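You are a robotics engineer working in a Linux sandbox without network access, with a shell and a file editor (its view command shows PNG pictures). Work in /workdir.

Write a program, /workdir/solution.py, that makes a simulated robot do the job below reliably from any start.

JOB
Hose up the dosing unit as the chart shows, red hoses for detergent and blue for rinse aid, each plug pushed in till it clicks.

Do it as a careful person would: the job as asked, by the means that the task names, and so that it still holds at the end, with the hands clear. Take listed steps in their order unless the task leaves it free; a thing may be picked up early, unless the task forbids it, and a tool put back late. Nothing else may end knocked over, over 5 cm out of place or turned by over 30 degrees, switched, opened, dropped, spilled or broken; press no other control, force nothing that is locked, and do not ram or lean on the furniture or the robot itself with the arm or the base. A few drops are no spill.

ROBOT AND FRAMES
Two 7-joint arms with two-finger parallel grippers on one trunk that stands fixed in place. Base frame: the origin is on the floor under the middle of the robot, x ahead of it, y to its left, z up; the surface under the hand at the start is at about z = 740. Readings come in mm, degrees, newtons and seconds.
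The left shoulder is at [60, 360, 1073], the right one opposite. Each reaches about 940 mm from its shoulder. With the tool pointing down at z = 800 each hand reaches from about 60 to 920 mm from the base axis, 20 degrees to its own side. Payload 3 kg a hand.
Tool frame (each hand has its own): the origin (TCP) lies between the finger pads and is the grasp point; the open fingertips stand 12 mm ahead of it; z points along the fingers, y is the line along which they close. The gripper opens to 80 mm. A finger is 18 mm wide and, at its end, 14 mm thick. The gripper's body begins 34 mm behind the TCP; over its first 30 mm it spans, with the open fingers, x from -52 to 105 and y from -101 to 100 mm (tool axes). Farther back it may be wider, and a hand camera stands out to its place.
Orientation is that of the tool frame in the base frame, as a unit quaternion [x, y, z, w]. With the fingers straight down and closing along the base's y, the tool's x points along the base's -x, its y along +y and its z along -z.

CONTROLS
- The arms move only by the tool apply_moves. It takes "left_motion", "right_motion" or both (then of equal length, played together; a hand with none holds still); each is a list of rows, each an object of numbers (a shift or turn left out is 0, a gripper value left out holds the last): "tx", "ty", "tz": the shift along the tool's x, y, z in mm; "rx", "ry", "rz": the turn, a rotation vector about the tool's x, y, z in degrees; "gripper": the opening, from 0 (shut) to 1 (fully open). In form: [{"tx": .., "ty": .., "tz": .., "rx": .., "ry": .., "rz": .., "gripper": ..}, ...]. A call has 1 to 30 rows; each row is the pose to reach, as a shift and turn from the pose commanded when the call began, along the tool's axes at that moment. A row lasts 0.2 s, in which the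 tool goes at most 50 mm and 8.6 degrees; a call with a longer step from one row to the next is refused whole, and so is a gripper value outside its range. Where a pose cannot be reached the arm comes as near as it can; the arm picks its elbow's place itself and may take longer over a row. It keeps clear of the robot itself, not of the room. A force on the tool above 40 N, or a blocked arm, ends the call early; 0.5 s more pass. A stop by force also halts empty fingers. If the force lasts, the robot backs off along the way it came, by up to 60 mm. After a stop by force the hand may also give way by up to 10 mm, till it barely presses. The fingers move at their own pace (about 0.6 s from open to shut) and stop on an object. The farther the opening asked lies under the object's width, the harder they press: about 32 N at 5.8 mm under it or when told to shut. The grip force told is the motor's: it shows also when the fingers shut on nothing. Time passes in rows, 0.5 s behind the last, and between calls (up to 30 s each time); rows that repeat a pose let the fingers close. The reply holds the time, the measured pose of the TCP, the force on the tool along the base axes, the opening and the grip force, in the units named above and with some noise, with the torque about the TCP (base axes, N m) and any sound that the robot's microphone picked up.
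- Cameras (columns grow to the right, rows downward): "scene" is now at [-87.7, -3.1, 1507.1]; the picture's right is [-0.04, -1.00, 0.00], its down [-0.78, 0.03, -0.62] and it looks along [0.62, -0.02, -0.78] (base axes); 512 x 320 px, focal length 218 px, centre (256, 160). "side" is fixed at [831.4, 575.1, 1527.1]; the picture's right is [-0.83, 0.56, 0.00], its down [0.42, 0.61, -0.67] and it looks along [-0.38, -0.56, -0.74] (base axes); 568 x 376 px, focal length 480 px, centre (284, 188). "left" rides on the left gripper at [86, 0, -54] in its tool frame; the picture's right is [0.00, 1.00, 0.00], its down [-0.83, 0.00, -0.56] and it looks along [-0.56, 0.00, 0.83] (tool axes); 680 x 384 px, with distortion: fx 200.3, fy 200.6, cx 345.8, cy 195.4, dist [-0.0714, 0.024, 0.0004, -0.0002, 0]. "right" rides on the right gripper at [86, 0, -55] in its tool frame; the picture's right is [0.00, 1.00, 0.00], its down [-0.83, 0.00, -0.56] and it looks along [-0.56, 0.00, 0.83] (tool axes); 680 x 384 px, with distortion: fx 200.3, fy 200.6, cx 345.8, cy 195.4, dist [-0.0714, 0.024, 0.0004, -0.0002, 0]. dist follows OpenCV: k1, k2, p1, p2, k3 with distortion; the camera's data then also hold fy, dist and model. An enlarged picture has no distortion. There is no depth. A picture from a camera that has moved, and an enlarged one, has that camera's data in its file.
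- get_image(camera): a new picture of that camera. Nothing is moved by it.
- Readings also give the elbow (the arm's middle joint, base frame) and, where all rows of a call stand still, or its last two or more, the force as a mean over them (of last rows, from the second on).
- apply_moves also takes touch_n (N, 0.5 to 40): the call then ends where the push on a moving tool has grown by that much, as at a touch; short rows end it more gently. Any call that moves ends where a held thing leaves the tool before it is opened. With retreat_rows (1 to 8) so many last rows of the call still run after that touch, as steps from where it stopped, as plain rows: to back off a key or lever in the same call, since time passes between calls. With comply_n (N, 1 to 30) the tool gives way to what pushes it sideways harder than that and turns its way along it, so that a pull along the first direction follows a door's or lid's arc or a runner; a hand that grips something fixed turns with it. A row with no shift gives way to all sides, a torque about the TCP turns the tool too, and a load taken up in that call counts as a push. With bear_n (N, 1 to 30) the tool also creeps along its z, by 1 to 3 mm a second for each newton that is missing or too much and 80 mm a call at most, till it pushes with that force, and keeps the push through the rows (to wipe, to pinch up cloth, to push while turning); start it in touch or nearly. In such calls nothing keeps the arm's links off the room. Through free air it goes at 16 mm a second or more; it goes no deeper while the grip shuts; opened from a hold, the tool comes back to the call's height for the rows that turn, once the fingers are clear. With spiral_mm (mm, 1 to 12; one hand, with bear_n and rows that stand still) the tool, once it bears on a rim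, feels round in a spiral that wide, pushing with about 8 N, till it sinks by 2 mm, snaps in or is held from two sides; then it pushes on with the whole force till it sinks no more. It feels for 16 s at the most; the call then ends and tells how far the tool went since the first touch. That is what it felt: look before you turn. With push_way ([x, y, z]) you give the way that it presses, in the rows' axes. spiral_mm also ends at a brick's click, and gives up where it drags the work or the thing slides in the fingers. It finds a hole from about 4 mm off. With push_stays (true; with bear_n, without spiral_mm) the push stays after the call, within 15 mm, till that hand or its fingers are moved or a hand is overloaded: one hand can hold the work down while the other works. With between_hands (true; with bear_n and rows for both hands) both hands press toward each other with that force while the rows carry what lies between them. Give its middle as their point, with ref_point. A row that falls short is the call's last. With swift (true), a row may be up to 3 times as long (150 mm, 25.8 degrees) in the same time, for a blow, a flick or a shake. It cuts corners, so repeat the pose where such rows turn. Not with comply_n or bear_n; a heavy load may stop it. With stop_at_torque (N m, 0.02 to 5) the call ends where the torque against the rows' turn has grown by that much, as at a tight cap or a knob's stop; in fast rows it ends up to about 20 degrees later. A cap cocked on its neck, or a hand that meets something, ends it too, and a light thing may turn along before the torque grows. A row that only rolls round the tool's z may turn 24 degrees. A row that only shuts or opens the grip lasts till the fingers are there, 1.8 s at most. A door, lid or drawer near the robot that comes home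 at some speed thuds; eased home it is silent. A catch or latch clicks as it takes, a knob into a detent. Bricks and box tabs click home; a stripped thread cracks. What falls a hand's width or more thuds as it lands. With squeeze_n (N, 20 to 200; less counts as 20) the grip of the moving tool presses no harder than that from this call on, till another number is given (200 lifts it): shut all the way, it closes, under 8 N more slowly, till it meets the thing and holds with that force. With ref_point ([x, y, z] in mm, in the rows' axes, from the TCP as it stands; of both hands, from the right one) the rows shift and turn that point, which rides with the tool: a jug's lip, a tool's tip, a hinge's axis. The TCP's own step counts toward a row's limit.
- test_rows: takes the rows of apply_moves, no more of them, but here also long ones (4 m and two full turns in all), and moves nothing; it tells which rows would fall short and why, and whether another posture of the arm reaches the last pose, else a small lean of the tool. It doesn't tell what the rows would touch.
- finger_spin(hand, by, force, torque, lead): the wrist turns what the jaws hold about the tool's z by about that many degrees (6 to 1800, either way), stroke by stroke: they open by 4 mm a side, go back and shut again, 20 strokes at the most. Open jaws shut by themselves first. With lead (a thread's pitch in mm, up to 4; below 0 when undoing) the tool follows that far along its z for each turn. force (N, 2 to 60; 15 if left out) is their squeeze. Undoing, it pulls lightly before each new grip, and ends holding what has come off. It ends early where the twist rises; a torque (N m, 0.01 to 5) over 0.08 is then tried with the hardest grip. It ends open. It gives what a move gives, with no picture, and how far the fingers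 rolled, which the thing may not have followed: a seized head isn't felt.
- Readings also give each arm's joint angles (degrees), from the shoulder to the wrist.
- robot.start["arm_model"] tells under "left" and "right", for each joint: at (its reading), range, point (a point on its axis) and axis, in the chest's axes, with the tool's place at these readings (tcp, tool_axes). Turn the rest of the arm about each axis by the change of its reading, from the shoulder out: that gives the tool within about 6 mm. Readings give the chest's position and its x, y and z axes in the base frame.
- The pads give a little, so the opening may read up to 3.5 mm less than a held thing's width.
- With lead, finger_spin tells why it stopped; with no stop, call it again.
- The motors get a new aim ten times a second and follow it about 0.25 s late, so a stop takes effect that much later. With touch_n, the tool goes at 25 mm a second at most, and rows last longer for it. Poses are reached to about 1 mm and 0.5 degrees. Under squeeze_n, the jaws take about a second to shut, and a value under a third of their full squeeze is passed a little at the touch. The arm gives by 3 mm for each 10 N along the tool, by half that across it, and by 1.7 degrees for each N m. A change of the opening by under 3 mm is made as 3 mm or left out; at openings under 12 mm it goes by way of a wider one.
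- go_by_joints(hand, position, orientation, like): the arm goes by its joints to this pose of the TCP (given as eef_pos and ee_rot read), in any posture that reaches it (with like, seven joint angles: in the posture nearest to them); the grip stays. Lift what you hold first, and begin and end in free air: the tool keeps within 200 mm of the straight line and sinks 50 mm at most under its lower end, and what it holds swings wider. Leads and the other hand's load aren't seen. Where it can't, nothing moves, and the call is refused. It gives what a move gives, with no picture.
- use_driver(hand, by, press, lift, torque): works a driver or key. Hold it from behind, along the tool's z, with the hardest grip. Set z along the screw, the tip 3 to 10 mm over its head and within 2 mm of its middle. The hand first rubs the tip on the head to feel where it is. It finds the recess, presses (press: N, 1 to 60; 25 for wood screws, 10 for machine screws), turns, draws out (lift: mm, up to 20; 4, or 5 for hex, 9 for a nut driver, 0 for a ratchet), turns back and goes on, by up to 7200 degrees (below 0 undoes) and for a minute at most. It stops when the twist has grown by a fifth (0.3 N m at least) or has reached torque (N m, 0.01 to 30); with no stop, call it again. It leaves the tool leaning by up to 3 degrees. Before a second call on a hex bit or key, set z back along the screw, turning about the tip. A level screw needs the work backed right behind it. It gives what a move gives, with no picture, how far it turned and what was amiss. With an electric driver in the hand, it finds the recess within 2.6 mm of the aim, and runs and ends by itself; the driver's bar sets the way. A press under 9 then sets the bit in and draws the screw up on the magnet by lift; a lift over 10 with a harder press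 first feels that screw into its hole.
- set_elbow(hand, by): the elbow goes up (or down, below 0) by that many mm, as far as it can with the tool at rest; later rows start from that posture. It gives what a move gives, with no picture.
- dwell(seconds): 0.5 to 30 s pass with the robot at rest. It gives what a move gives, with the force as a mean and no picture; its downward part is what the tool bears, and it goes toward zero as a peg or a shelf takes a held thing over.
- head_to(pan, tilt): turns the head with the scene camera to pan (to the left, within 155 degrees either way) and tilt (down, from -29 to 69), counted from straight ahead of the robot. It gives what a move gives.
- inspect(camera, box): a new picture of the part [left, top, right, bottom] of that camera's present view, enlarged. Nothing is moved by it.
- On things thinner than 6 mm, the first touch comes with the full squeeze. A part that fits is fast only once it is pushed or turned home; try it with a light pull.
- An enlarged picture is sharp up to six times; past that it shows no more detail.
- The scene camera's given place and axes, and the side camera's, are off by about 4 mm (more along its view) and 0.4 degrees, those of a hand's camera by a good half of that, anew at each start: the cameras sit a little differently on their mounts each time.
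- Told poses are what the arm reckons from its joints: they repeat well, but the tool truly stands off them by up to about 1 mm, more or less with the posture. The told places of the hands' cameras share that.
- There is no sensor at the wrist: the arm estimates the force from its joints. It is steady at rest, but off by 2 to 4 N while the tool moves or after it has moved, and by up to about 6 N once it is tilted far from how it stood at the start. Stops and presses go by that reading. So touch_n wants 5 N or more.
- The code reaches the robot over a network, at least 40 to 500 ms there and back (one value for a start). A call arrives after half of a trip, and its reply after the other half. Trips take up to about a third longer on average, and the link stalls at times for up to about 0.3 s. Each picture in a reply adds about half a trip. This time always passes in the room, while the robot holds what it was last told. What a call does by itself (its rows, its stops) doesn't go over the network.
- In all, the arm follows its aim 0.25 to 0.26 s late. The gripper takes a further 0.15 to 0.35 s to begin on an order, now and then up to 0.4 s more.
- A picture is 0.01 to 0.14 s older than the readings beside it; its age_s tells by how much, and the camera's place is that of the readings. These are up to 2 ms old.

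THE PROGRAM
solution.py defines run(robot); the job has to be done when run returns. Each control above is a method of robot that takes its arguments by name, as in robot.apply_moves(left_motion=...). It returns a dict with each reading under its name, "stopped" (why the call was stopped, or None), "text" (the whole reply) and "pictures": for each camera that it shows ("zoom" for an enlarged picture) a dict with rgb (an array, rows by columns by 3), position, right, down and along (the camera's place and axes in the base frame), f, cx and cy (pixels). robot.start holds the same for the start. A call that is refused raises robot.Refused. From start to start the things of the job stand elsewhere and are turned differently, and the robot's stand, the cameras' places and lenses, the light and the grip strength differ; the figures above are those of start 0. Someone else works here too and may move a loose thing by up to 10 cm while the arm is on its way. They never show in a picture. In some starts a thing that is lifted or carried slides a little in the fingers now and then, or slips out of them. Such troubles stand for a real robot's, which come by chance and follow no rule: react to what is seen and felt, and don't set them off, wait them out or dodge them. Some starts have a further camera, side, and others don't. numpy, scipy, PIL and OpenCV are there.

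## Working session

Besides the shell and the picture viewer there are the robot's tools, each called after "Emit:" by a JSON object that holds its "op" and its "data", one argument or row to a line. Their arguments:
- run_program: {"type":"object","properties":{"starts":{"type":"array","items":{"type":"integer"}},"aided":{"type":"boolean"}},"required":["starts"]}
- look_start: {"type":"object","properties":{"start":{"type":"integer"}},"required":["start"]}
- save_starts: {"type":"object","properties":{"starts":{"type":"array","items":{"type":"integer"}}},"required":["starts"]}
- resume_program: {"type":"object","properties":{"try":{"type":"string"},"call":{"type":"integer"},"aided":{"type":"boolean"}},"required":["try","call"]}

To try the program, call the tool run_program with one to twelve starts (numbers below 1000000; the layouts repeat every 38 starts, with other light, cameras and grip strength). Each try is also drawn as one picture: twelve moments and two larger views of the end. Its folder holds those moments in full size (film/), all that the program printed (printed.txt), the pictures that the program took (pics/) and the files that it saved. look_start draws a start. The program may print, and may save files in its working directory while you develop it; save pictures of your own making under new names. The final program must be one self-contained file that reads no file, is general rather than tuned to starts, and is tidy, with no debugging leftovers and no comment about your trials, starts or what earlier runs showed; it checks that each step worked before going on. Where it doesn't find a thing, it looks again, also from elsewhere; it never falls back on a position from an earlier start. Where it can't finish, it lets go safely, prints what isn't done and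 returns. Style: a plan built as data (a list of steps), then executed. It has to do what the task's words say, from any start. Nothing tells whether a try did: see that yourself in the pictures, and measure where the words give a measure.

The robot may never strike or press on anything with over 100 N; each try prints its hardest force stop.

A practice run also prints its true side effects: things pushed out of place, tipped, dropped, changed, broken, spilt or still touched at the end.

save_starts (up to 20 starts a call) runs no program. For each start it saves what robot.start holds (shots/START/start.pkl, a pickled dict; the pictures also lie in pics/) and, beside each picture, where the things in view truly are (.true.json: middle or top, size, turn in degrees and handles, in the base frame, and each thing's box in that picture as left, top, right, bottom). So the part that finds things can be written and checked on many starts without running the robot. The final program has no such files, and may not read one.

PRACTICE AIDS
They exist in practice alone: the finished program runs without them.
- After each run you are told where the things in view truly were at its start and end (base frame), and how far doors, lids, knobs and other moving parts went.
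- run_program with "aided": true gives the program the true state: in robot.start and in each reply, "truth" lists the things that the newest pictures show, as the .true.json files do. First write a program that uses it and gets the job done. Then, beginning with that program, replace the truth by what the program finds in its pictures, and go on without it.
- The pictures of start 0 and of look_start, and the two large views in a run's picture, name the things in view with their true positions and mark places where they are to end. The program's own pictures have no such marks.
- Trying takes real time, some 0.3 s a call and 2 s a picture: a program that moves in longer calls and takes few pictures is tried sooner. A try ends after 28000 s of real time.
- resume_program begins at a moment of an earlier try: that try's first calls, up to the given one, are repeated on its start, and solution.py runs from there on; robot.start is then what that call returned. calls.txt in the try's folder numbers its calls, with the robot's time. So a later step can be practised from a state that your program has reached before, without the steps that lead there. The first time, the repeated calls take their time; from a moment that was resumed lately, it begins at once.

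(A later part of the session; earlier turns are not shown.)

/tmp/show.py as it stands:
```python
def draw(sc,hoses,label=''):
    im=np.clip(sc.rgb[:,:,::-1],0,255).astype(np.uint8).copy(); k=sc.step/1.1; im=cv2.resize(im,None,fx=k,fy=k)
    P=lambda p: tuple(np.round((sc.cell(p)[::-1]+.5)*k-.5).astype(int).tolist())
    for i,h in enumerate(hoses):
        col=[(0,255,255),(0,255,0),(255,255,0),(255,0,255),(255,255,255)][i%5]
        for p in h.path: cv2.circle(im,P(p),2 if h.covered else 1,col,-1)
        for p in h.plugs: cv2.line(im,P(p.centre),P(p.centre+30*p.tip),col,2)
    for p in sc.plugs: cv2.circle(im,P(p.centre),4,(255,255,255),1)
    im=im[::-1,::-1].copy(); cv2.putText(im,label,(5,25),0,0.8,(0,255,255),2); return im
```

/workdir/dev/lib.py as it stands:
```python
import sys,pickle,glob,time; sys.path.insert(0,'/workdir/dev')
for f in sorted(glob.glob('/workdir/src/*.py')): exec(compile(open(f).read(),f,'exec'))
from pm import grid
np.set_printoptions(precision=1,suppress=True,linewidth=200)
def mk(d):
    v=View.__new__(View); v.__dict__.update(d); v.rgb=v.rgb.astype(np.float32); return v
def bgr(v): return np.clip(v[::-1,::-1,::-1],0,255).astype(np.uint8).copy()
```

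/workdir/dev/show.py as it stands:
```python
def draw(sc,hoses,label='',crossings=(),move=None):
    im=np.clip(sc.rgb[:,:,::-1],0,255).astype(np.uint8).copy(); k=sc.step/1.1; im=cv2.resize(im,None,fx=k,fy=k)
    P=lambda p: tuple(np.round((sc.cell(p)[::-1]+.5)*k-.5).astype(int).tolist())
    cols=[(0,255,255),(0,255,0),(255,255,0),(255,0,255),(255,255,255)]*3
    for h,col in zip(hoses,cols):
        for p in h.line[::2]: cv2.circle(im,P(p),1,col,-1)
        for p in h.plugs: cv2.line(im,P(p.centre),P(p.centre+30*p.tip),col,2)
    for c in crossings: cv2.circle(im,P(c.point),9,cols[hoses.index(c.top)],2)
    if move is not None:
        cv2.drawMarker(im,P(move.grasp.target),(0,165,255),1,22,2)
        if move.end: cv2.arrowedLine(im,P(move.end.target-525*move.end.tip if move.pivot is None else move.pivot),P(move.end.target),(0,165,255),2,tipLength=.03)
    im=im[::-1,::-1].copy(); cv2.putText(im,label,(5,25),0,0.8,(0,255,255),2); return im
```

```bash
cd /workdir && cat src/10_arm.py src/20_see.py src/30_unit.py
```

```text
import collections
import contextlib
import functools
import itertools
import math

import cv2
import numpy as np
from scipy import ndimage
from scipy.optimize import least_squares
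from scipy.spatial import cKDTree
from scipy.spatial.transform import Rotation

HANDS = ("left", "right")
SIDE = {"left": 1, "right": -1}
OTHER = {"left": "right", "right": "left"}
TABLE = 740.0


def vec(*values):
    return np.array(values, float)


X, Y, Z = np.eye(3)


def unit(v):
    return v / np.linalg.norm(v)


def heading(degrees):
    return vec(math.cos(math.radians(degrees)), math.sin(math.radians(degrees)), 0)


def turn(axis, degrees):
    return Rotation.from_rotvec(unit(axis) * degrees, degrees=True).as_matrix()


def grip_frame(tip, up, slant):
    """Tool axes on a plug that points along `tip`; the fingers lean towards the tip by `slant`."""
    up = unit(up - tip * (up @ tip))
    s, c = math.sin(math.radians(slant)), math.cos(math.radians(slant))
    z, x = tip * s - up * c, tip * c + up * s
    return np.column_stack([x, np.cross(z, x), z])


DOWN = grip_frame(-X, Z, 0)


class Arm:
    """Kinematics of one arm, for many postures at once."""

    def __init__(self, start, hand):
        model = start["arm_model"][hand]
        chest, axes = np.array(start["chest position"]), np.array(start["chest axes"])
        self.home = np.array(model["at"], float)
        self.low, self.high = np.array(model["range"], float).T
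        self.points = np.array(model["point"]) @ axes + chest
        self.axes = np.array([unit(a) for a in np.array(model["axis"]) @ axes])
        self.tcp = np.array(model["tcp"]) @ axes + chest
        self.tool = (np.array(model["tool_axes"]) @ axes).T
        self.skew = np.array([np.cross(a, -np.eye(3)) for a in self.axes])

    def wrist(self, place, rot):
        """About where the wrist is at a pose, counted from the shoulder."""
        return place - 210 * rot[:, 2] - self.points[0]

    def unfolded(self, place, rot):
        """The pose, moved ahead as far as it takes to keep the elbow from folding to its limit."""
        ahead, *aside = self.wrist(place, rot)
        return place + max(0, math.sqrt(max(0, 340 ** 2 - math.hypot(*aside) ** 2)) - ahead) * X, rot

    def forward(self, q):
        """TCP, tool axes, joint points and joint axes for each row of q."""
        angle = np.radians(np.atleast_2d(q) - self.home)
        rot, shift = np.tile(np.eye(3), (len(angle), 1, 1)), np.zeros((len(angle), 3))
        points, axes = [], []
        for i, k in enumerate(self.skew):
            a = angle[:, i, None, None]
            points.append(rot @ self.points[i] + shift)
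            axes.append(rot @ self.axes[i])
            rot = rot @ (np.eye(3) + np.sin(a) * k + (1 - np.cos(a)) * (k @ k))
            shift = points[-1] - rot @ self.points[i]
        return rot @ self.tcp + shift, rot @ self.tool, np.stack(points, 1), np.stack(axes, 1)

    def jacobian(self, q):
        tcp, rot, points, axes = self.forward(q)
        return tcp, rot, np.concatenate([np.cross(axes, tcp[:, None] - points) / 300, axes], 2).transpose(0, 2, 1)

    def inverse(self, place, rot, seeds, rounds=40):
        """Postures near the seeds that reach the pose (rot None: the place alone), and which of them do."""
        q = np.array(seeds, float).reshape(-1, 7)
        for _ in range(rounds):
            tcp, now, jac = self.jacobian(q)
            error = (place - tcp) / 300
            if rot is None:
                jac = jac[:, :3]
            else:
                error = np.hstack([error, Rotation.from_matrix(rot @ now.transpose(0, 2, 1)).as_rotvec()])
            damped = jac @ jac.transpose(0, 2, 1) + 1e-3 * np.eye(error.shape[1])
            step = (jac.transpose(0, 2, 1) @ np.linalg.solve(damped, error[..., None]))[..., 0]
            step *= 0.5 / np.maximum(0.5, np.abs(step).max(1, keepdims=True))
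            q = np.clip(q + np.degrees(step), self.low + 4, self.high - 4)
        return q, np.abs(error).max(1) < 2e-3


class View:
    """An enlarged picture from a hand camera, white-balanced, with that camera's pose."""

    def __init__(self, picture, hand, tool):
        self.hand, self.tool = hand, tool
        self.told = np.array(picture["position"], float), np.array([picture[k] for k in ("right", "down", "along")])
        self.place, self.axes = self.told
        self.focal, self.centre = picture["f"], vec(picture["cx"], picture["cy"])
        self.rgb = picture["rgb"].astype(np.float32)
        grey = self.rgb[::3, ::3].reshape(-1, 3)
        top = grey.max(1)
        grey = grey[(np.ptp(grey, axis=1) < 0.3 * top) & (top > 40) & (top < 240)]
        if len(grey) > 200:
            self.rgb /= np.median(grey / grey.mean(1, keepdims=True), axis=0)

    def correct(self, mount):
        """Applies the camera's mounting error: a shift (mm) and a turn (degrees) in tool axes."""
        self.place = self.told[0] + self.tool @ mount[:3]
        self.axes = self.told[1] @ Rotation.from_rotvec(self.tool @ mount[3:], degrees=True).as_matrix().T
        return self

    def pixel(self, points):
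        local = (points - self.place) @ self.axes.T
        return local[..., :2] / np.maximum(local[..., 2:], 1) * self.focal + self.centre

    def ground(self, pixel, z):
        """The point at height z that a pixel shows."""
        ray = np.append((pixel - self.centre) / self.focal, 1) @ self.axes
        return self.place + ray * (z - self.place[2]) / ray[2]

    def sample(self, grid):
        """The colours seen at a grid of points, and which of the points are in the picture."""
        uv = self.pixel(grid).astype(np.float32)
        inside = ((uv >= 0) & (uv <= vec(*self.rgb.shape[1::-1]) - 1)).all(-1)
        return cv2.remap(self.rgb, uv, None, cv2.INTER_LINEAR, borderMode=cv2.BORDER_REPLICATE), inside


def excess(rgb, colour):
    """By how much red, or blue, outweighs the other colours in each pixel."""
    r, g, b = np.moveaxis(rgb, -1, 0)
    return r - np.maximum(g, b) if colour == "red" else b - np.maximum(r, (r + g) / 2)


def tint(rgb, colour):
    """How surely each pixel is red, or blue, from 0 to 1."""
    return np.clip((excess(rgb, colour) / (rgb.max(-1) + 20) - 0.15) / 0.25, 0, 1)


def level_grid(low, high, z, step):
    x, y = np.meshgrid(np.arange(low[0], high[0], step), np.arange(low[1], high[1], step), indexing="ij")
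    return np.stack([x, y, np.full_like(x, z)], -1)


# The dosing unit's parts. Each has the height of its sockets, their places along its row (to the left), and
# its solid boxes as (x from, x to, y from, y to, top) about the middle of that row.
PARTS = {
    "pump": dict(z=825, sockets={"detergent IN": 90, "detergent OUT": 34, "rinse IN": -34, "rinse OUT": -90},
                 boxes=[(-48, 45, -122, 122, 825), (-57, -40, 33, 93, 815), (-57, -40, -93, -33, 815)]),
    "cans": dict(z=862.5, sockets={"rinse CAN": 40, "detergent CAN": -40},
                 boxes=[(-34, 33, -78, 78, 845), (-24, 12, -58, 58, 863), (-41, 43, -87, 87, 760)]),
    "block": dict(z=785, sockets={"BOILER": 48, "TANK": -48},
                  boxes=[(-40, 27, -74, 74, 785), (-10, 10, -10, 10, 811), (-6, 6, -6, 6, 823)]),
}
# About the pump's middle: the table's front edge, and the parts tray, the strip with the chart and the side wall.
EDGE, WALL = -300, -580
SURROUNDINGS = [(-275, 100, 422, 700, 825), (85, 200, -350, 450, 1070), (-500, 200, WALL - 100, WALL, 1500)]


def ring_mean(image, inner, outer, step):
    reach = int(outer / step) + 2
    radius = np.hypot(*np.mgrid[-reach:reach + 1, -reach:reach + 1]) * step
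    kernel = np.clip(np.minimum(radius - inner, outer - radius) / step + 0.5, 0, 1).astype(np.float32)
    return cv2.filter2D(image, -1, kernel / kernel.sum(), borderType=cv2.BORDER_REPLICATE)


def socket_response(rgb, part, name, step):
    """How much each point of a top view looks like the middle of that empty socket; 1 at best."""
    light = rgb.max(-1)
    if part == "block":
        ring = ring_mean(light, 7.5, 13, step)
        return (2 * ring - ring_mean(light, -1, 7.5, step) - ring_mean(light, 13, 17, step)) / (ring + 20)
    colour = tint(rgb, "red" if name.startswith("detergent") else "blue")
    if part == "cans":
        ring = ring_mean(light, 5, 9, step)
        return 1.5 * ring_mean(colour, 5, 9, step) * (ring - ring_mean(light, -1, 5, step)) / (ring + 20)
    return ring_mean(colour, 7.5, 12.5, step) - ring_mean(colour, -1, 7.5, step) / 2 - ring_mean(colour, 12.5, 17, step) / 2


class Unit:
    """Where the parts of the dosing unit stand (the middle of each socket row, its turn), and which sockets are plugged."""

    def __init__(self, poses):
        self.poses, self.plugged = poses, set()

    def socket(self, name):
        part = next(p for p in PARTS if name in PARTS[p]["sockets"])
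        middle, angle = self.poses[part]
        return middle + PARTS[part]["sockets"][name] * heading(angle + 90)

    def at(self, x, y, z):
        """The point at height z that lies x behind and y to the left of the pump's middle."""
        middle, angle = self.poses["pump"]
        return vec(middle[0], middle[1], z) + x * heading(angle) + y * heading(angle + 90)

    def looks_empty(self, name, views):
        """Whether the pictures show a socket's mouth with no plug's body over it."""
        middle = self.socket(name)
        seen = [view.sample(level_grid(middle - 2.5, middle + 2.6, middle[2], 1)) for view in views]
        return max((np.maximum(tint(rgb, "red"), tint(rgb, "blue")).mean() for rgb, inside in seen if inside.all()), default=1) < 0.6

    def solids(self):
        """The corners of every box that the hands must keep off, the four upper ones first."""
        for part, (middle, angle) in self.poses.items():
            plugs = [(-12, 12, y - 12, y + 12, middle[2] + 90) for name, y in PARTS[part]["sockets"].items() if name in self.plugged]
            for x0, x1, y0, y1, top in PARTS[part]["boxes"] + plugs + (SURROUNDINGS if part == "pump" else []):
                yield np.array([vec(middle[0], middle[1], z) + x * heading(angle) + y * heading(angle + 90)
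                                for z in (top, TABLE) for x, y in ((x0, y0), (x0, y1), (x1, y1), (x1, y0))])


def find_unit(views):
    """A first place for each part, from the pattern of its sockets; None if a part is not seen."""
    step, poses = 1.5, {}
    low, high, angles = vec(350, -600), vec(850, 600), np.arange(-12, 12.1, 1.5)
    for part, shape in PARTS.items():
        grid = level_grid(low, high, shape["z"], step)
        seen = [view.sample(grid) for view in views]
        maps = {name: np.max([socket_response(rgb, part, name, step) * inside for rgb, inside in seen], 0)
                for name in shape["sockets"]}
        best = (0.3, None, None)
        for angle in angles:
            score = np.mean([ndimage.shift(ndimage.maximum_filter(maps[name], 3), -along * heading(angle + 90)[:2] / step, order=0)
                             for name, along in shape["sockets"].items()], 0)
            if score.max() > best[0]:
                best = (score.max(), grid.reshape(-1, 3)[score.argmax()], angle)
        if best[1] is None:
            return None
        poses[part] = best[1:]
        if part == "pump":
            low, high, angles = best[1] - vec(70, 500, 0), best[1] + vec(70, 500, 0), [best[2]]
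    return Unit(poses)


def spot_socket(view, part, name, near):
    """The pixel at which a view shows an empty socket close to the given point, or None."""
    step = 0.4
    grid = level_grid(near - 28, near + 28, near[2], step)
    rgb, inside = view.sample(grid)
    if not inside[25:-25, 25:-25].all():
        return None
    response = socket_response(rgb, part, name, step)[42:-42, 42:-42]
    if response.max() < 0.5:
        return None
    peak = np.maximum(response - 0.93 * response.max(), 0)
    return view.pixel((grid[42:-42, 42:-42] * peak[..., None]).sum((0, 1)) / peak.sum())


def calibrate(views, unit_guess):
    """Fits the parts' places and both cameras' mounting errors to all sightings of the sockets."""
    sightings = [(view, part, name, pixel) for view in views for part in PARTS for name in PARTS[part]["sockets"]
                 if (pixel := spot_socket(view, part, name, unit_guess.socket(name))) is not None]
    if any(sum(s[1] == part for s in sightings) < 2 for part in PARTS):
        return None

    def unpack(x):
        moves = x[12:].reshape(-1, 4)
        poses = {part: (unit_guess.poses[part][0] + move[:3], unit_guess.poses["pump"][1] + move[3])
                 for part, move in zip(PARTS, moves)}
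        return Unit(poses), dict(zip(HANDS, x[:12].reshape(2, 6))), moves

    def misfit(x):
        fitted, mounts, moves = unpack(x)
        for view in views:
            view.correct(mounts[view.hand])
        errors = [(view.ground(pixel, fitted.socket(name)[2]) - fitted.socket(name))[:2] / 0.4
                  for view, _, name, pixel in sightings]
        priors = [mount / vec(2, 2, 2, 0.25, 0.25, 0.25) for mount in mounts.values()]
        return np.concatenate(errors + priors + [moves[:, 2] / 0.7, moves[:, 3] - moves[0, 3]])

    fit = least_squares(misfit, np.zeros(12 + 4 * len(PARTS)), loss="soft_l1", f_scale=2)
    return unpack(fit.x)[:2]
```

```bash
cd /workdir && cat src/40_hose.py src/45_grasp.py src/46_grip.py
```

```text
COLOURS = ("red", "blue")
HOSE_LENGTH = 480
PLUG_Z, HOSE_Z = TABLE + 8.5, TABLE + 3
COLLAR_END, NOSE_END = 24, 26
STRIDE = 8


class Plug:
    """A plug that lies on the table: the middle of its body, and the way its nose points."""

    def __init__(self, colour, x, y, angle):
        self.colour, self.centre, self.angle = colour, vec(x, y, PLUG_Z), angle
        self.tip, self.across = heading(angle), heading(angle + 90)

    def outline(self, points, eye):
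        """Signed distance of points from the body's outline as it is seen from `eye`."""
        ray = (self.centre - eye) / (self.centre[2] - eye[2])
        offset = points - self.centre
        offset = (offset - offset[..., 2:] * ray)[..., :2]
        edges = np.array([21 * self.tip[:2], 12 * self.across[:2], 12 * ray[:2] + 1e-6])
        normals = edges[:, ::-1] * (1, -1) / np.linalg.norm(edges, axis=1, keepdims=True)
        return (np.abs(offset @ normals.T) - np.abs(normals @ edges.T).sum(1) / 2).max(-1) - 2.5


class Hose:
    """A traced hose: its plugs that were found, and its line from the first of them, in even strides."""

    def __init__(self, plugs, path):
        self.colour, self.plugs = plugs[0].colour, plugs
        points = np.vstack([plugs[0].centre, path] + [plug.centre for plug in plugs[1:]])
        self.line = resample(points * (1, 1, 0) + (0, 0, HOSE_Z), STRIDE)
        noses = [(plug.centre + NOSE_END * plug.tip) * (1, 1, 0) + (0, 0, HOSE_Z) for plug in plugs]
        self.whole = np.vstack([noses[0], self.line] + noses[1:])

    def ends(self):
        return zip(self.plugs, (self.line, self.line[::-1]))


class Scene:
    """A top view of the table made from hand-camera pictures, with the plugs that lie on it."""

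    def __init__(self, views, dosing, low, high, step):
        self.views, self.dosing, self.step = views, dosing, step
        self.grid = level_grid(low, high, TABLE + 4, step)
        self.rgb = np.zeros(self.grid.shape, np.float32)
        nearest = np.full(self.grid.shape[:2], np.inf)
        for view in views:
            rgb, inside = view.sample(self.grid)
            distance = np.where(inside & ~self.hidden_from(view), np.linalg.norm(self.grid - view.place, axis=2), np.inf)
            self.rgb[distance < nearest] = rgb[distance < nearest]
            nearest = np.minimum(nearest, distance)
        self.unseen = np.isinf(nearest)
        self.fixed = np.full(self.unseen.shape, TABLE, np.float32)
        for corners in sorted(dosing.solids(), key=lambda corners: corners[0, 2]):
            self.fill(self.fixed, corners, corners[0, 2] + 4)
        self.fixed = ndimage.maximum_filter(self.fixed, 2 * round(4 / step) + 1)
        self.tints = {colour: tint(self.rgb, colour) for colour in COLOURS}
        self.plugs = [plug for colour in COLOURS for plug in self.find_plugs(colour)]

    def cell(self, points):
        return (points[..., :2] - self.grid[0, 0, :2]) / self.step

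    def read(self, image, points, order=1):
        return ndimage.map_coordinates(image, np.moveaxis(self.cell(points), -1, 0), order=order, mode="nearest")

    def fill(self, image, points, value):
        outline = cv2.convexHull(np.round(self.cell(points)[:, ::-1]).astype(np.int32))
        return cv2.fillConvexPoly(image, outline, value)

    def hidden_from(self, view):
        mask = np.zeros(self.grid.shape[:2], np.uint8)
        for corners in self.dosing.solids():
            rays = corners - view.place
            depth = np.maximum(-rays[:, 2:], 20)
            self.fill(mask, view.place + rays * (view.place[2] - TABLE - 4) / depth, 1)
        return ndimage.binary_dilation(mask, iterations=round(1.5 / self.step))

    def nearest_view(self, point):
        return min(self.views, key=lambda view: np.linalg.norm(view.place - point))

    def find_plugs(self, colour):
        mask = ndimage.binary_closing(self.tints[colour] > 0.5)
        depth = ndimage.gaussian_filter(ndimage.distance_transform_edt(mask) * self.step, 2 / self.step)
        peaks = (depth == ndimage.maximum_filter(depth, round(12 / self.step))) & (depth > 5)
        plugs = []
        for score, plug in sorted((self.fit_plug(colour, p) for p in self.grid[peaks][:40]), key=lambda f: -f[0]):
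            if score > 0.62 and all(np.linalg.norm(plug.centre - other.centre) > 14 for other in plugs):
                plugs.append(plug)
        return plugs

    def fit_plug(self, colour, near):
        """The plug that best explains the coloured patch at a point, and how well, from 0 to 1."""
        view = self.nearest_view(near)
        grid = level_grid(near - 44, near + 44, PLUG_Z, max(0.7, self.step * 0.7))
        rgb = view.sample(grid)[0]
        shade, light = tint(rgb, colour), rgb.min(-1)

        def patch(plug, image, along, across):
            points = plug.centre + np.reshape(along, (-1, 1, 1)) * plug.tip + np.reshape(across, (-1, 1)) * plug.across
            return ndimage.map_coordinates(image, np.moveaxis((points - grid[0, 0])[..., :2], -1, 0) / (grid[1, 0, 0] - grid[0, 0, 0]), order=1)

        def likeness(plug):
            body = patch(plug, shade, [-10, -5, 0, 5, 10], [-6, 0, 6]).mean()
            collar = 1 - patch(plug, shade, [-21, -19], [-2, 2]).mean()
            white = np.clip(patch(plug, light, [-21, -19], [-2, 2]).mean() / (patch(plug, light, [-5, 5], [-5, 5]).mean() + 15) - 1, 0, 1)
            hose = patch(plug, shade, [-29, -33, -37], [-3, 0, 3]).max(1).mean()
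            nose = 1 - patch(plug, shade, [19, 22, 25], [0]).mean()
            return body * (0.35 * collar + 0.2 * white + 0.3 * hose + 0.15 * nose)

        def misfit(x):
            return np.clip(0.5 - Plug(colour, *x).outline(grid[window], view.place) / 3, 0, 1) - shade[window]

        start = view.ground(view.pixel(near), PLUG_Z)
        window = np.linalg.norm(grid - start, axis=2) < 24
        angle = max(range(0, 360, 10), key=lambda a: likeness(Plug(colour, start[0], start[1], a)))
        fit = least_squares(misfit, [start[0], start[1], angle], x_scale=[1, 1, 5], max_nfev=15)
        plug = Plug(colour, *fit.x)
        return likeness(plug), plug

    def trace(self, plug):
        """Follows the hose from a plug by beam search: the possible paths, and their scores, step by step."""
        own = ndimage.gaussian_filter(self.tints[plug.colour], 2 / self.step)
        other = np.maximum(sum(self.tints.values()) - self.tints[plug.colour], self.unseen)
        evidence = np.maximum(np.minimum(own, 0.9), 0.4 * other)
        paths = (plug.centre - COLLAR_END * plug.tip)[None, None] * (1, 1, 0) + (0, 0, HOSE_Z)
        angles, scores, stages = np.radians([plug.angle + 180]), np.zeros(1), []
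        bends = np.radians(np.arange(-21, 22, 7))
        for _ in range(round((HOSE_LENGTH + 30) / STRIDE)):
            parent = np.repeat(np.arange(len(paths)), len(bends))
            angles = (angles[:, None] + bends).ravel()
            stride = STRIDE * np.column_stack([np.cos(angles), np.sin(angles), 0 * angles])
            ends = paths[parent, -1] + stride
            scores = (scores[:, None] - 2.0 * bends ** 2).ravel() + (self.read(evidence, ends) + self.read(evidence, ends - stride / 2)) / 2
            order = np.argsort(-scores)
            cells = np.column_stack([ends[:, :2] / 3, angles / 0.2]).round().astype(np.int64) @ (10 ** 8, 10 ** 4, 1)
            keep = order[np.sort(np.unique(cells[order], return_index=True)[1])[:500]]
            paths = np.concatenate([paths[parent[keep]], ends[keep, None]], 1)
            angles, scores = angles[keep], scores[keep]
            stages.append((paths, scores))
        return stages

    def find_hoses(self):
        """Pairs up the plugs by tracing; a plug whose other end is not seen gives a hose with one plug."""
        traces = {plug: self.trace(plug) for plug in self.plugs}
        links = []
        for plug, stages in traces.items():
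            for mate in self.plugs:
                if mate is not plug and mate.colour == plug.colour:
                    for paths, scores in stages[-8:]:
                        miss = np.linalg.norm((paths[:, -1] - mate.centre + COLLAR_END * mate.tip)[:, :2], axis=1)
                        along = (paths[:, -1] - paths[:, -2]) @ mate.tip / STRIDE
                        steps = paths.shape[1] - 1
                        merit = scores / steps - np.maximum(miss - 4, 0) / 40 - (1 - along) / 2 - abs(STRIDE * steps - HOSE_LENGTH) / 200
                        links.append((merit.max(), plug, mate, paths[merit.argmax()]))
        hoses, free = [], list(self.plugs)
        for merit, plug, mate, path in sorted(links, key=lambda link: -link[0]):
            if merit > 0.45 and plug in free and mate in free:
                hoses.append(Hose([plug, mate], path))
                free = [p for p in free if p not in (plug, mate)]
        for plug in free:
            path = traces[plug][-5][0][0]
            seen = np.cumsum(self.read(self.tints[plug.colour], path) - 0.5)
            hoses.append(Hose([plug], path[:max(2, seen.argmax() + 1)]))
        return hoses

    def dimming(self, hose, point):
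        """How much of its colour a hose loses about a point, as it does where it passes under another."""
        line = resample(hose.whole, 1)
        across = np.cross(Z, np.gradient(line, axis=0))
        strength = ndimage.gaussian_filter(excess(self.rgb, hose.colour), 0.5 / self.step)
        strength = np.max([self.read(strength, line + k * across) for k in (-1.5, 0, 1.5)], 0)
        distance = np.linalg.norm((line - point)[:, :2], axis=1)
        bare = np.any([abs(np.linalg.norm((line - plug.centre)[:, :2], axis=1) - 19) < 9 for plug in hose.plugs], 0)
        loss = np.where(bare, 0.35, 1 - strength / max(np.median(strength[~bare & (distance < 40)]), 1))
        return loss[distance < 14].max()

    def relief(self, without):
        """The height of the hoses and plugs on the table, leaving out a plug or a whole hose."""
        lying = np.maximum(*self.tints.values()) > 0.5
        gone = without.plugs if isinstance(without, Hose) else [without]
        for plug in gone:
            lying[lying] = plug.outline(self.grid[lying], self.nearest_view(plug.centre).place) > 1.5 + self.step
        if isinstance(without, Hose):
            lying[lying] = cKDTree(resample(without.line, 2)[:, :2]).query(self.grid[lying][:, :2])[0] > 5.5
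        heights = np.where(ndimage.binary_opening(lying), TABLE + 6, TABLE).astype(np.float32)
        for plug in self.plugs:
            if plug not in gone:
                for half_length, half_width, top in ((NOSE_END, 5, 14), (13, 9, 17)):
                    corners = [plug.centre + a * half_length * plug.tip + b * half_width * plug.across for a in (1, -1) for b in (1, -1)]
                    self.fill(heights, np.array(corners), TABLE + top)
        return np.maximum(heights, self.fixed)


def meetings(one, other):
    """The points at which two hoses cross or lie on each other."""
    line = resample(one.whole, 1)
    distance = cKDTree(resample(other.whole, 1)[:, :2]).query(line[:, :2])[0]
    stretches, count = ndimage.label(distance < 2.5)
    return [line[index] for index, in ndimage.minimum_position(distance, stretches, range(1, count + 1))] if count else []


def resample(path, spacing):
    run = np.append(0, np.cumsum(np.linalg.norm(np.diff(path, axis=0), axis=1)))
    return np.column_stack([np.interp(np.arange(0, run[-1] + 1e-6, spacing), run, axis) for axis in path.T])


# The mounting grasp: the fingers lean along the plug, so that the hand stays in front of the unit when the nose
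# points down. The TCP lies behind the plug's middle and above its axis.
SLANT, BEHIND, ABOVE = 43, 10, 8
PLUG_WIDTH, HOSE_WIDTH = 17, 6


@functools.cache
def box_points(low, high, spacing):
    points = np.stack(np.meshgrid(*[np.linspace(a, b, math.ceil((b - a) / spacing) + 1) for a, b in zip(low, high)]), -1).reshape(-1, 3)
    return points[((points == low) | (points == high)).any(1)]


@functools.cache
def hand_points(opening):
    """Points on the fingers, knuckles, palm, camera and wrist, in tool axes."""
    half = opening / 2
    return np.vstack([box_points((-9, -half - 14, -10), (9, half + 14, 12), 2), box_points((-11, -half - 35, -37), (11, half + 35, -22), 6)]
                     + [box_points(*box, 9) for box in (((-20, -95, -46), (20, 95, -37)), ((-25, -101, -104), (25, 101, -46)),
                                                        ((-52, -14, -82), (-28, 14, -41)), ((72, -14, -82), (108, 14, -45)),
                                                        ((-55, -55, -210), (55, 55, -104)))])


class Touchdown:
    """A pose of a hand on the table, at a hose or plug of some colour and width that lies at `target`."""

    def fits(self, scene, relief):
        """Whether the hand can come down without touching anything else."""
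        points = hand_points(self.opening) @ self.rot.T + self.place
        return (points[:, 2] > scene.read(relief, points, order=0)).all()


class Grasp(Touchdown):
    """A way to take a plug or a hose; `tip` points to the hose's end, and its plug lies `beyond` the target."""

    leeway = 2

    def __init__(self, colour, target, tip, width, slant=0, roll=0, facing=1, behind=0, rise=0, beyond=0):
        self.colour, self.width, self.beyond, self.style = colour, width, beyond, (slant, roll, facing, behind, rise, beyond)
        self.target, self.tip, self.opening = target, tip, width + 12
        self.rot = turn(tip, roll) @ grip_frame(facing * tip, Z, facing * slant)
        lowest = 12 * self.rot[2, 2] - 9 * abs(self.rot[2, 0]) - (self.opening / 2 + 14) * abs(self.rot[2, 1])
        height = TABLE + rise + (1.5 if width == PLUG_WIDTH else 0.7) - lowest
        self.place = target - behind * tip + (height - target[2]) * (turn(tip, roll) @ Z) / math.cos(math.radians(roll))

    def moved(self, target, tip):
        return Grasp(self.colour, vec(target[0], target[1], self.target[2]), tip, self.width, *self.style)


class Rake(Touchdown):
    """A way to set the shut fingers down behind a hose that lies too close to the unit to be taken."""

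    width, opening, leeway = HOSE_WIDTH, 0, 6

    def __init__(self, colour, target, tip, lean):
        self.colour, self.target, self.tip, self.lean = colour, target, tip, lean
        self.rot = turn(Y, -lean) @ DOWN
        self.place = vec(target[0] + 4, target[1], TABLE + 1) - self.rot @ vec(9, 0, 12)

    def moved(self, target, tip):
        return Rake(self.colour, target, tip, self.lean)


def mounting_grasp(plug):
    return Grasp(plug.colour, plug.centre, plug.tip, PLUG_WIDTH, SLANT, behind=BEHIND)


def carrying_grasps(plug, line):
    """The ways to take a hose at or near one of its plugs, as (cost, grasp), the surest first."""
    ways = []
    for slant, roll, facing, rise in itertools.product((0, 20, -20, 40), (0, 12, -12), (1, -1), (0, 6)):
        grasp = Grasp(plug.colour, plug.centre, plug.tip, PLUG_WIDTH, slant, roll, facing, rise=rise)
        if grasp.place[2] < PLUG_Z + 15:
            ways.append((abs(slant) / 400 + abs(roll) / 80 + (facing < 0) / 10 + rise / 30, grasp))
    for i, slant, facing in itertools.product(range(6, min(len(line) - 2, 33)), (0, 20, -20), (1, -1)):
        grasp = Grasp(plug.colour, line[i], unit(line[i - 2] - line[i + 2]), HOSE_WIDTH, slant, 0, facing, beyond=STRIDE * i)
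        ways.append((0.5 + max(0, i - 8) + i / 50 + abs(slant) / 400 + (facing < 0) / 10, grasp))
    return sorted(ways, key=lambda way: way[0])
# A plug's outline from the side, as (towards the nose + 1j * up): its collar's end, and its body's rear and front.
FILLET = 2.75 * np.exp(1j * np.radians(np.arange(0, 91, 10)))
COLLAR_RIM = np.array([-23.2 + 4.35j, -23.2 + 3j])
BODY_REAR = -10.4 + 5.75j + 1j * FILLET
BODY_FRONT = np.append(11.7 + 5.75j + FILLET, 14.45 + 3.9j)
GRIP_BOX = [265, 195, 425, 335]
USUAL_GRIP = vec(SLANT, BEHIND, ABOVE)


def measure_grip(view, place, colour):
    """How the fingers truly hold a plug, as (slant, behind, above); None if it is not seen between them.

    The edges of hose, collar and body lie at different depths, so their places in the picture tell the plug's pitch.
    """
    tip, across, up = grip_frame(X, Z, SLANT) @ view.tool.T
    middle, run = place + BEHIND * tip - ABOVE * up, np.arange(-40, 36, 0.1)
    strip = middle + 8.5 * up + run[:, None] * tip + np.linspace(-1.5, 1.5, 13)[:, None, None] * across
    rgb = view.sample(strip)[0].mean(0)
    coloured = ndimage.median_filter(excess(rgb, colour) / (rgb.max(1) + 8), 15) > 0.22
    changes = np.flatnonzero(np.diff(coloured)[10:-10]) + 10
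    front = np.searchsorted(run[changes], 0)
    if not coloured[400] or not 2 <= front < len(changes):
        return None
    edges = []
    for i in changes[front - 2:front + 1]:
        pale = rgb[i - 10:i + 11].min(1)
        before, after = pale[:3].mean(), pale[-3:].mean()
        edges.append(run[i - 10] - 0.05 + 0.1 * np.clip((after - pale) / (after - before + 1e-6), 0, 1).sum())
    eye = complex((view.place - middle) @ tip, (view.place - middle) @ up)

    def misfit(grip):
        def seen(outline):
            rays = (outline + complex(grip[1], -grip[2])) * np.exp(1j * math.radians(SLANT - grip[0])) + complex(-BEHIND, ABOVE) - eye
            return eye.real + rays.real * (8.5 - eye.imag) / rays.imag
        errors = vec(seen(COLLAR_RIM).min(), seen(BODY_REAR).min(), seen(BODY_FRONT).max()) - edges
        return np.append(errors / 0.1, (grip - USUAL_GRIP) / vec(30, 5, 2))

    return least_squares(misfit, USUAL_GRIP).x
```

```bash
cd /workdir && cat src/50_rig.py dev/hook.py dev/x1.py dev/v6.py dev/ev.sh dev/bn.sh dev/mj.py
```

```text
class Trouble(Exception):
    """A move or a step did not come out as meant."""


class Rig:
    """The robot with its latest readings, and the ways to move and to look."""

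    def __init__(self, robot):
        self.robot, self.readings = robot, robot.start
        self.arms = {hand: Arm(robot.start, hand) for hand in HANDS}
        self.mounts = {hand: np.zeros(6) for hand in HANDS}
        self.lenses = {hand: self.lens(hand, robot.start["pictures"][hand]) for hand in HANDS}
        self.wall = -560.0
        self.random = np.random.default_rng(0)

    def lens(self, hand, picture):
        place, rot = self.pose(hand)
        axes = np.array([picture[k] for k in ("right", "down", "along")]) @ rot
        return (np.array(picture["position"]) - place) @ rot, axes, picture["f"], vec(picture["cx"], picture["cy"])

    def pose(self, hand):
        return vec(*self.readings[hand + "_eef_pos"]), Rotation.from_quat(self.readings[hand + "_ee_rot"]).as_matrix()

    def joints(self, hand):
        return vec(*self.readings[hand + "_joint angles"])

    def gap(self, hand):
        return self.readings[hand + "_finger_gap"]

    def call(self, control, **arguments):
        reply = getattr(self.robot, control)(**arguments)
        if "left_eef_pos" in reply:
            self.readings = reply
        return reply

    def look(self, hand, box):
        picture = self.call("inspect", camera=hand, box=[int(v) for v in box])["pictures"]["zoom"]
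        return View(picture, hand, self.pose(hand)[1]).correct(self.mounts[hand])

    def look_at(self, hand, point, radius):
        """An enlarged picture of what lies within about `radius` of a point."""
        (place, rot), (offset, axes, focal, centre) = self.pose(hand), self.lenses[hand]
        local = axes @ ((point - place) @ rot - offset)
        half = np.clip(focal * radius / local[2], 32, 190) * vec(680 / 384, 1)
        middle = np.clip(local[:2] / local[2] * focal + centre, half, vec(680, 384) - half)
        return self.look(hand, [*(middle - half), *(middle + half)])

    def grip(self, hand, opening):
        return self.call("apply_moves", **{hand + "_motion": [{"gripper": min(1, opening / 80)}] * 2})

    def glide(self, goals, step=30, opening=None, exact=True, **options):
        """Moves each given hand in a straight line to its pose; with options, a stop is the caller's to read."""
        for _ in range(4):
            ways = {}
            for hand, (place, rot) in goals.items():
                now, axes = self.pose(hand)
                ways[hand] = np.append((place - now) @ axes, Rotation.from_matrix(axes.T @ rot).as_rotvec(degrees=True))
            count = max(1, *(math.ceil(max(np.linalg.norm(w[:3]) / step, np.linalg.norm(w[3:]) / 7)) for w in ways.values()))
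            extra = {} if opening is None else {"gripper": opening / 80}
            rows = {hand + "_motion": [dict(zip(("tx", "ty", "tz", "rx", "ry", "rz"), (way * i / count).tolist()), **extra)
                                       for i in range(1, min(count, 30) + 1)] for hand, way in ways.items()}
            reply = self.call("apply_moves", **rows, **options)
            if options:
                return reply
            if reply["stopped"]:
                raise Trouble(reply["stopped"])
            if all(self.has_reached(hand, *goal) for hand, goal in goals.items()) or (not exact and count <= 30):
                return reply
        raise Trouble("an arm fell short of its pose")

    def has_reached(self, hand, place, rot):
        now, axes = self.pose(hand)
        return np.linalg.norm(now - place) < 4 and Rotation.from_matrix(axes.T @ rot).magnitude() < math.radians(2.5)

    def strain(self, hand, q):
        """How bad each posture is: near a joint's limit, the wall, the table, the trunk or a singularity."""
        arm = self.arms[hand]
        points = arm.forward(q)[2]
        elbow, wrist = points[:, 3], points[:, 5]
        margin = np.minimum(q - arm.low, arm.high - q)
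        slack = np.linalg.svd(arm.jacobian(q)[2], compute_uv=False)[:, -1]
        return (4 * np.exp(-margin / vec(10, 10, 10, 3, 10, 10, 10)).sum(1) + 3 * np.exp(-slack / 0.08)
                + np.exp((self.wall + 185 - elbow[:, 1]) / 15) + np.exp((self.wall + 165 - wrist[:, 1]) / 15)
                + np.exp((1200 - elbow[:, 2]) / 60) + np.exp((90 - SIDE[hand] * elbow[:, 1]) / 50)
                + np.linalg.norm(q - vec(10, 10, 0, 135, 0, 55, 0), axis=1) / 200)

    def posture(self, hand, place, rot, like=None):
        """The least strained posture for a pose, near a given one if asked; None if there is none."""
        arm, scatter = self.arms[hand], self.random.normal(size=(120, 7)) * [40, 30, 40, 20, 90, 30, 90]
        q, reached = arm.inverse(place, rot, arm.home + scatter if like is None else like + scatter * np.linspace(0, 0.7, 120)[:, None])
        if not reached.any():
            return None
        q = q[reached]
        return q[(self.strain(hand, q) + (0 if like is None else ((q - like) ** 2).sum(1) / 1000)).argmin()]

    def route(self, hand, goal, spread):
        """Postures on the way to a goal posture that keep the TCP on the straight line at the least strain."""
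        arm, start = self.arms[hand], self.joints(hand)
        ends = arm.forward(np.array([start, goal]))[0]
        legs = math.ceil(max(np.abs(goal - start).max() / 45, np.linalg.norm(ends[1] - ends[0]) / 250, 0.1))
        paths, costs = start[None, None], np.zeros(1)
        for share in np.arange(1, legs + 1) / legs:
            layer = goal[None]
            if share < 1:
                seeds = start + (goal - start) * share + self.random.normal(size=(150, 7)) * spread * self.random.random((150, 1))
                layer, reached = arm.inverse(ends[0] + (ends[1] - ends[0]) * share, None, seeds, 15)
                layer = layer[reached] if reached.any() else layer
            total = costs[:, None] + ((layer[None] - paths[:, -1, None]) ** 2).sum(2) / 2000 + self.strain(hand, layer)
            paths, costs = np.concatenate([paths[total.argmin(0)], layer[:, None]], 1), total.min(0)
        return paths[0, 1:]

    def swing(self, hand, place, rot, like=None):
        """Takes a hand through free air to a pose by the joints, in a good posture or one like the given."""
        arm = self.arms[hand]
        for spread in (15, 25, 35):
            goal = self.posture(hand, place, rot, like)
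            if goal is None:
                raise Trouble("a pose is out of reach")
            try:
                for q in self.route(hand, goal, spread):
                    tcp, axes = arm.forward(q)[:2]
                    reply = self.call("go_by_joints", hand=hand, position=tcp[0].tolist(), like=q.tolist(),
                                      orientation=Rotation.from_matrix(axes[0]).as_quat().tolist())
                    if reply["stopped"]:
                        raise Trouble(reply["stopped"])
                break
            except self.robot.Refused:
                continue
        if not self.has_reached(hand, place, rot):
            self.glide({hand: (place, rot)}, exact=False)




# ---- dev instrumentation
import pickle, traceback
np.set_printoptions(precision=1,suppress=True,linewidth=200)
_log=open('log.txt','w'); _n=[0]; _calls=[0]
def LOG(*a): print(*a,file=_log,flush=True)
def _save(name,rgb,flip=False):
    _n[0]+=1; im=np.clip(rgb[:,:,::-1],0,255).astype(np.uint8)
    cv2.imwrite('d%02d_%s.jpg'%(_n[0],name.replace(' ','_')),im[::-1,::-1] if flip else im)
_call=Rig.call
def _logged(s,control,**k):
    _calls[0]+=1
    try: r=_call(s,control,**k)
    except s.robot.Refused as e: LOG('  #%d REFUSED'%_calls[0],control,str(e)[:200]); raise
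    if control in('inspect','get_image'): return r
    hs=[h for h in HANDS if h+'_motion' in k or k.get('hand')==h]
    LOG('  #%d %.0fs'%(_calls[0],r['time']),control[:5],*['%s %s q%s g%.1f F%s'%(h[0],s.pose(h)[0],s.joints(h).astype(int),s.gap(h),vec(*r[h+'_force']).astype(int)) for h in hs],[x for x in k if x in('touch_n','bear_n')] or '',(r['stopped'] or '')[:110],*[l for l in r['text'].split('\n') if 'heard' in l or 'since' in l or 'short' in l])
    return r
Rig.call=_logged
def _wrap(cls,name,before=None,after=None):
    f=getattr(cls,name)
    def g(s,*a,**k):
        LOG(name,*[x if isinstance(x,(str,int,float)) else (x.target,x.tip,x.width,x.style) if isinstance(x,Grasp) else x.target if isinstance(x,Rake) else x if isinstance(x,dict) else '' for x in a])
        if before: before(s,*a)
        r=f(s,*a,**k)
        if after: after(s,r,*a)
        return r
    setattr(cls,name,g)
def _side(s,name):
    if 'side' in s.rig.robot.start['pictures']:
        c=s.rig.robot.start['pictures']['side']; Q=(s.dosing.at(-90,0,850)-c['position']); u=c['cx']+c['f']*(Q@c['right'])/(Q@c['along']); v=c['cy']+c['f']*(Q@c['down'])/(Q@c['along'])
        l=int(np.clip(u-200,0,568-400)); t=int(np.clip(v-135,0,376-265))
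        _save(name,s.rig.call('inspect',camera='side',box=[l,t,l+400,t+265])['pictures']['zoom']['rgb'])
    else: _save(name,s.rig.call('inspect',camera='scene',box=[130,50,400,219])['pictures']['zoom']['rgb'])
def _surveyed(s,r,*a):
    T=s.table; sc=T.scene; H=T.hoses; _n[0]+=1; s._k=_n[0]; cv2.imwrite('d%02d_top.jpg'%_n[0],draw(sc,H,'',T.crossings))
    pickle.dump(([dict(v.__dict__,rgb=np.clip(v.rgb,0,255).astype(np.uint8)) for v in sc.views],s.dosing.poses,s.dosing.plugged),open('s%02d.pkl'%_n[0],'wb'))
    LOG('   hoses',[(h.colour,sum(c.under is h for c in T.crossings),[(p.centre-s.dosing.at(0,0,0))[:2].round().tolist()+[round(p.angle)] for p in h.plugs]) for h in H])
def _moved(s,m):
    T=s.table; cv2.imwrite('d%02d_top.jpg'%s._k,draw(T.scene,T.hoses,'R' if m.end is None else 'H' if m.pivot is None else 'S',T.crossings,m)); _ev.append('R' if m.end is None else 'H' if m.pivot is None else 'S')
_ev=[]
_wrap(Job,'survey',after=_surveyed)
_wrap(Job,'rearrange',before=_moved)
_wrap(Job,'locate_unit',after=lambda s,r:LOG({k:(v[0],round(v[1],2)) for k,v in s.dosing.poses.items()},s.rig.mounts))
_wrap(Job,'look_closely',after=lambda s,r,h,g:LOG('   corrected',r.target-g.target,r.tip))
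_wrap(Job,'connect',before=lambda s,st,h:_ev.append(str(PLAN.index(st))))
_wrap(Job,'recover',before=lambda s:_ev.append('!'))
_wrap(Job,'unplug',before=lambda s,*a:_ev.append('u'))
for _k in('take','hang','swing_over','plug_in','let_go','park','rake_out','advance'): _wrap(Job,_k)
_run=run
def run(robot):
    try: _run(robot)
    except Exception as e:
        LOG(traceback.format_exc()); print('EXC',repr(e)[:150])
    print(''.join(_ev))
_cg=Job.check_grip
def _cg2(s,hand,name):
    try: g=_cg(s,hand,name)
    except Trouble:
        _save('shift'+hand,s.rig.call('inspect',camera=hand,box=GRIP_BOX)['pictures']['zoom']['rgb']); LOG('   grip bad',_mg[0]); raise
    LOG('   grip',hand,g); return g
Job.check_grip=_cg2
_mg=[0]; _m=measure_grip
def measure_grip(*a): _mg[0]=_m(*a); return _mg[0]
_r=Job.recover
def _rec(s): _side(s,"trouble"); return _r(s)
Job.recover=_rec
_lc=Job.look_closely
def _lc2(s,hand,grasp):
    try: return _lc(s,hand,grasp)
    except Trouble:
        v=s.rig.look_at(hand,grasp.target,60); _save('close',v.rgb); pickle.dump((dict(v.__dict__),s.dosing.poses,grasp.target,grasp.tip,grasp.colour),open('c%02d.pkl'%_n[0],'wb')); raise
Job.look_closely=_lc2
_oh=Job.overhangs
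def _oh2(s,hand,colour):
    la=s.rig.look_at; keep=[]
    s.rig.look_at=lambda *a:(keep.append(la(*a)),keep[0])[1]
    try: r=_oh(s,hand,colour)
    finally: del s.rig.look_at
    v=keep[0]; im=v.rgb.copy()
    for x in (EDGE-15,EDGE+3): cv2.polylines(im,[v.pixel(np.array([s.dosing.at(x,y,HOSE_Z) for y in(-450,400)])).astype(np.int32)],False,(0,255,0))
    _save('edge%d'%r,im); LOG('   overhangs',r)
    if r: _ev.append('o')
    return r
Job.overhangs=_oh2
exec(open('dev/lib.py').read()); exec(open('dev/show.py').read())
st=pickle.load(open('shots/0/start.pkl','rb')); SH={h:Arm(st,h) for h in HANDS}; ims=[]
for f in sys.argv[1:]:
    vs,po,pl=pickle.load(open('runs/%s.pkl'%f,'rb'))
    vs=[mk(v) for v in vs]; u=Unit(po); u.plugged=pl; sc=Scene(vs,u,u.at(-345,-600,0),u.at(20,450,0),1.5); H=sc.find_hoses(); t=time.time(); C=[]; info=[]
    for a,b in itertools.combinations(H,2):
        for p in meetings(a,b):
            g=Scene(vs,u,p-45,p+45,0.6); da,db=g.dimming(a,p),g.dimming(b,p); C.append(Crossing(*((a,b) if da<db else (b,a)),p)); info.append('%.2f/%.2f'%(da,db))
    W=[s['colour'] for s in PLAN if any(n not in pl for _,n,_ in s['ends']) and pl.issuperset(s['waits_for'])]
    T=Table(sc,H,C,SH,W,[]); M=sorted(T.moves(),key=lambda m:m.cost)
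    print(f,len(H),W,[int(T.is_ready(h)) for h in H],info,'now %.1f'%T.disorder(H,C),['%.1f%s'%(m.cost,'R' if m.end is None else 'H' if m.pivot is None else 'S') for m in M[:5]],M and (M[0].hand,getattr(M[0].grasp,'style','')))
    ims.append(cv2.resize(draw(sc,H,f,C,M[0] if M else None),None,fx=.66,fy=.66,interpolation=cv2.INTER_AREA))
cv2.imwrite('view/a.png',grid(ims,3))
#!/bin/bash
# events of a run
for d in "$@"; do echo "== $d"; grep -E "^(take|hang|rake|connect|recover|plug_in|unplug|swing_over)|stopped in|REFUSED|short|heard: [^s]" /workdir/runs/$d/log.txt | grep -v -E "changed by as much|bears again.*snap" | sed -E 's/array//g; s/ +/ /g; s/\{.*\}//; s/out of reach, approached as far as the arm can//' | cut -c1-${W:-230}; done
#!/bin/bash
for d in "$@"; do echo "== $d"; grep -h -E "^plug_in|bear_n" /workdir/runs/$d/log.txt | sed -E "s/q\[[^]]*\] g/g/; s/stopped in row 3 \([a-z]* hand\)://; s/; the commanded pose is now th?//; s/the (left|right) tool went since the first touch//; s/it sank and bears again, or is held from two sides/sank/; s/\['bear_n'\]//; s/apply//; s/heard://; s/ +/ /g" | awk '/^plug_in/{n=$3" "$4; next}{print n,$0}' | cut -c1-150; done
import sys,glob,cv2; sys.path.insert(0,'/workdir/dev'); from pm import grid
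d,w,cols=sys.argv[1],int(sys.argv[2]),int(sys.argv[3]); fs=sorted(f for p in sys.argv[4:] for f in glob.glob(f'/workdir/runs/{d}/{p}')); ims=[]
for f in fs:
    im=cv2.imread(f); im=cv2.resize(im,(w,im.shape[0]*w//im.shape[1]),interpolation=cv2.INTER_AREA); cv2.putText(im,f.split('/')[-2][4:]+' '+f.split('/')[-1][:-4] if '*' in d else f.split('/')[-1][:-4],(4,16),0,0.5,(0,255,255),1); ims.append(im)
cv2.imwrite('/workdir/view/a.png',grid(ims,cols)); print(len(ims))
```

```bash
cd /workdir && cat dev/sub.py; ls runs/018_start68 runs/018_start69 | tr '\n' ' '; python dev/v6.py 018_start68/s03 018_start68/s04 018_start68/s05 018_start68/s06 018_start68/s07 018_start68/s08 018_start69/s04 018_start69/s05 018_start69/s06
```

```text
def sub(p,*pairs):
    s=open('/workdir/'+p).read()
    for a,b in pairs:
        assert s.count(a)==1,(p,a,s.count(a)); s=s.replace(a,b)
    open('/workdir/'+p,'w').write(s)
runs/018_start68: calls.txt d01_top.jpg d02_top.jpg d03_top.jpg d04_top.jpg d05_top.jpg d06_top.jpg d07_top.jpg d08_top.jpg d09_top.jpg d10_top.jpg d11_top.jpg d12_top.jpg d13_top.jpg d14_top.jpg d15_shiftright.jpg d16_trouble.jpg d17_top.jpg d18_top.jpg film film.png log.txt pics printed.txt s01.pkl s02.pkl s03.pkl s04.pkl s05.pkl s06.pkl s07.pkl s08.pkl s09.pkl s10.pkl s11.pkl s12.pkl s13.pkl s14.pkl s17.pkl s18.pkl solution.py  runs/018_start69: calls.txt d01_top.jpg d02_top.jpg d03_top.jpg d04_top.jpg d05_top.jpg d06_top.jpg d07_top.jpg d08_top.jpg d09_top.jpg d10_top.jpg d11_top.jpg d12_top.jpg film film.png log.txt pics printed.txt s01.pkl s02.pkl s03.pkl s04.pkl s05.pkl s06.pkl s07.pkl s08.pkl s09.pkl s10.pkl s11.pkl s12.pkl solution.py 018_start68/s03 3 ['blue', 'blue'] [0, 0, 0] ['0.16/2.25', '2.09/0.05', '0.01/0.22', '0.25/0.11', '0.04/2.25'] now 11.4 ['11.1S', '11.5S',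 '11.5S', '11.7R', '11.7R'] ('right', (0, 0, 1, 0, 0, 0))
018_start68/s04 3 ['blue', 'blue'] [0, 0, 0] ['0.08/2.36', '2.08/0.06', '0.10/0.09', '0.06/2.38'] now 8.5 ['8.0S', '8.5S', '8.6S', '8.9R', '9.0R'] ('right', (0, 0, 1, 0, 0, 0))
018_start68/s05 3 ['blue', 'blue'] [0, 0, 0] ['2.06/0.08', '0.13/2.36', '0.01/0.00', '0.02/0.13', '0.01/2.46'] now 11.1 ['11.1S', '11.2S', '11.5R', '11.5R', '11.5R'] ('right', (0, 0, 1, 0, 0, 0))
018_start68/s06 3 ['blue', 'blue'] [0, 0, 0] ['0.07/2.33', '1.98/0.09', '0.00/0.10', '0.01/0.00', '0.06/2.87'] now 11.1 ['11.1S', '11.5S', '11.5S', '11.6R', '11.6R'] ('right', (0, 0, 1, 0, 0, 0))
018_start68/s07 3 ['blue', 'blue'] [0, 0, 0] ['2.03/0.13', '0.16/2.34', '0.08/0.03', '0.00/0.14', '0.09/2.14'] now 11.5 ['11.3S', '11.5S', '11.5S', '12.0R', '12.1R'] ('right', (0, 12, 1, 0, 0, 0))
018_start68/s08 3 ['blue', 'blue'] [0, 0, 0] ['2.08/0.05', '0.09/2.13', '0.13/0.03', '0.04/0.22', '0.04/1.42'] now 11.1 ['11.1S', '11.2S', '11.5S', '11.6R', '11.7R'] ('right', (0, 0, 1, 0, 0, 0))
018_start69/s04 2 ['blue', 'red'] [0, 0] ['0.02/2.15'] now 4.6 ['3.6S', '4.9R', '5.0R', '5.0R', '5.0R'] ('right', (0, 0, 1, 0, 0, 0))
018_start69/s05 2 ['blue', 'red'] [0, 0] ['0.03/2.15'] now 3.6 ['3.6S', '4.1R', '4.2R', '4.2R', '4.2R'] ('right', (0, 0, 1, 0, 0, 0))
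018_start69/s06 2 ['blue', 'red'] [0, 0] ['0.07/2.10'] now 3.6 ['3.6S', '4.0R', '4.1R', '4.1R', '4.1R'] ('right', (0, 0, 1, 0, 0, 0))
```

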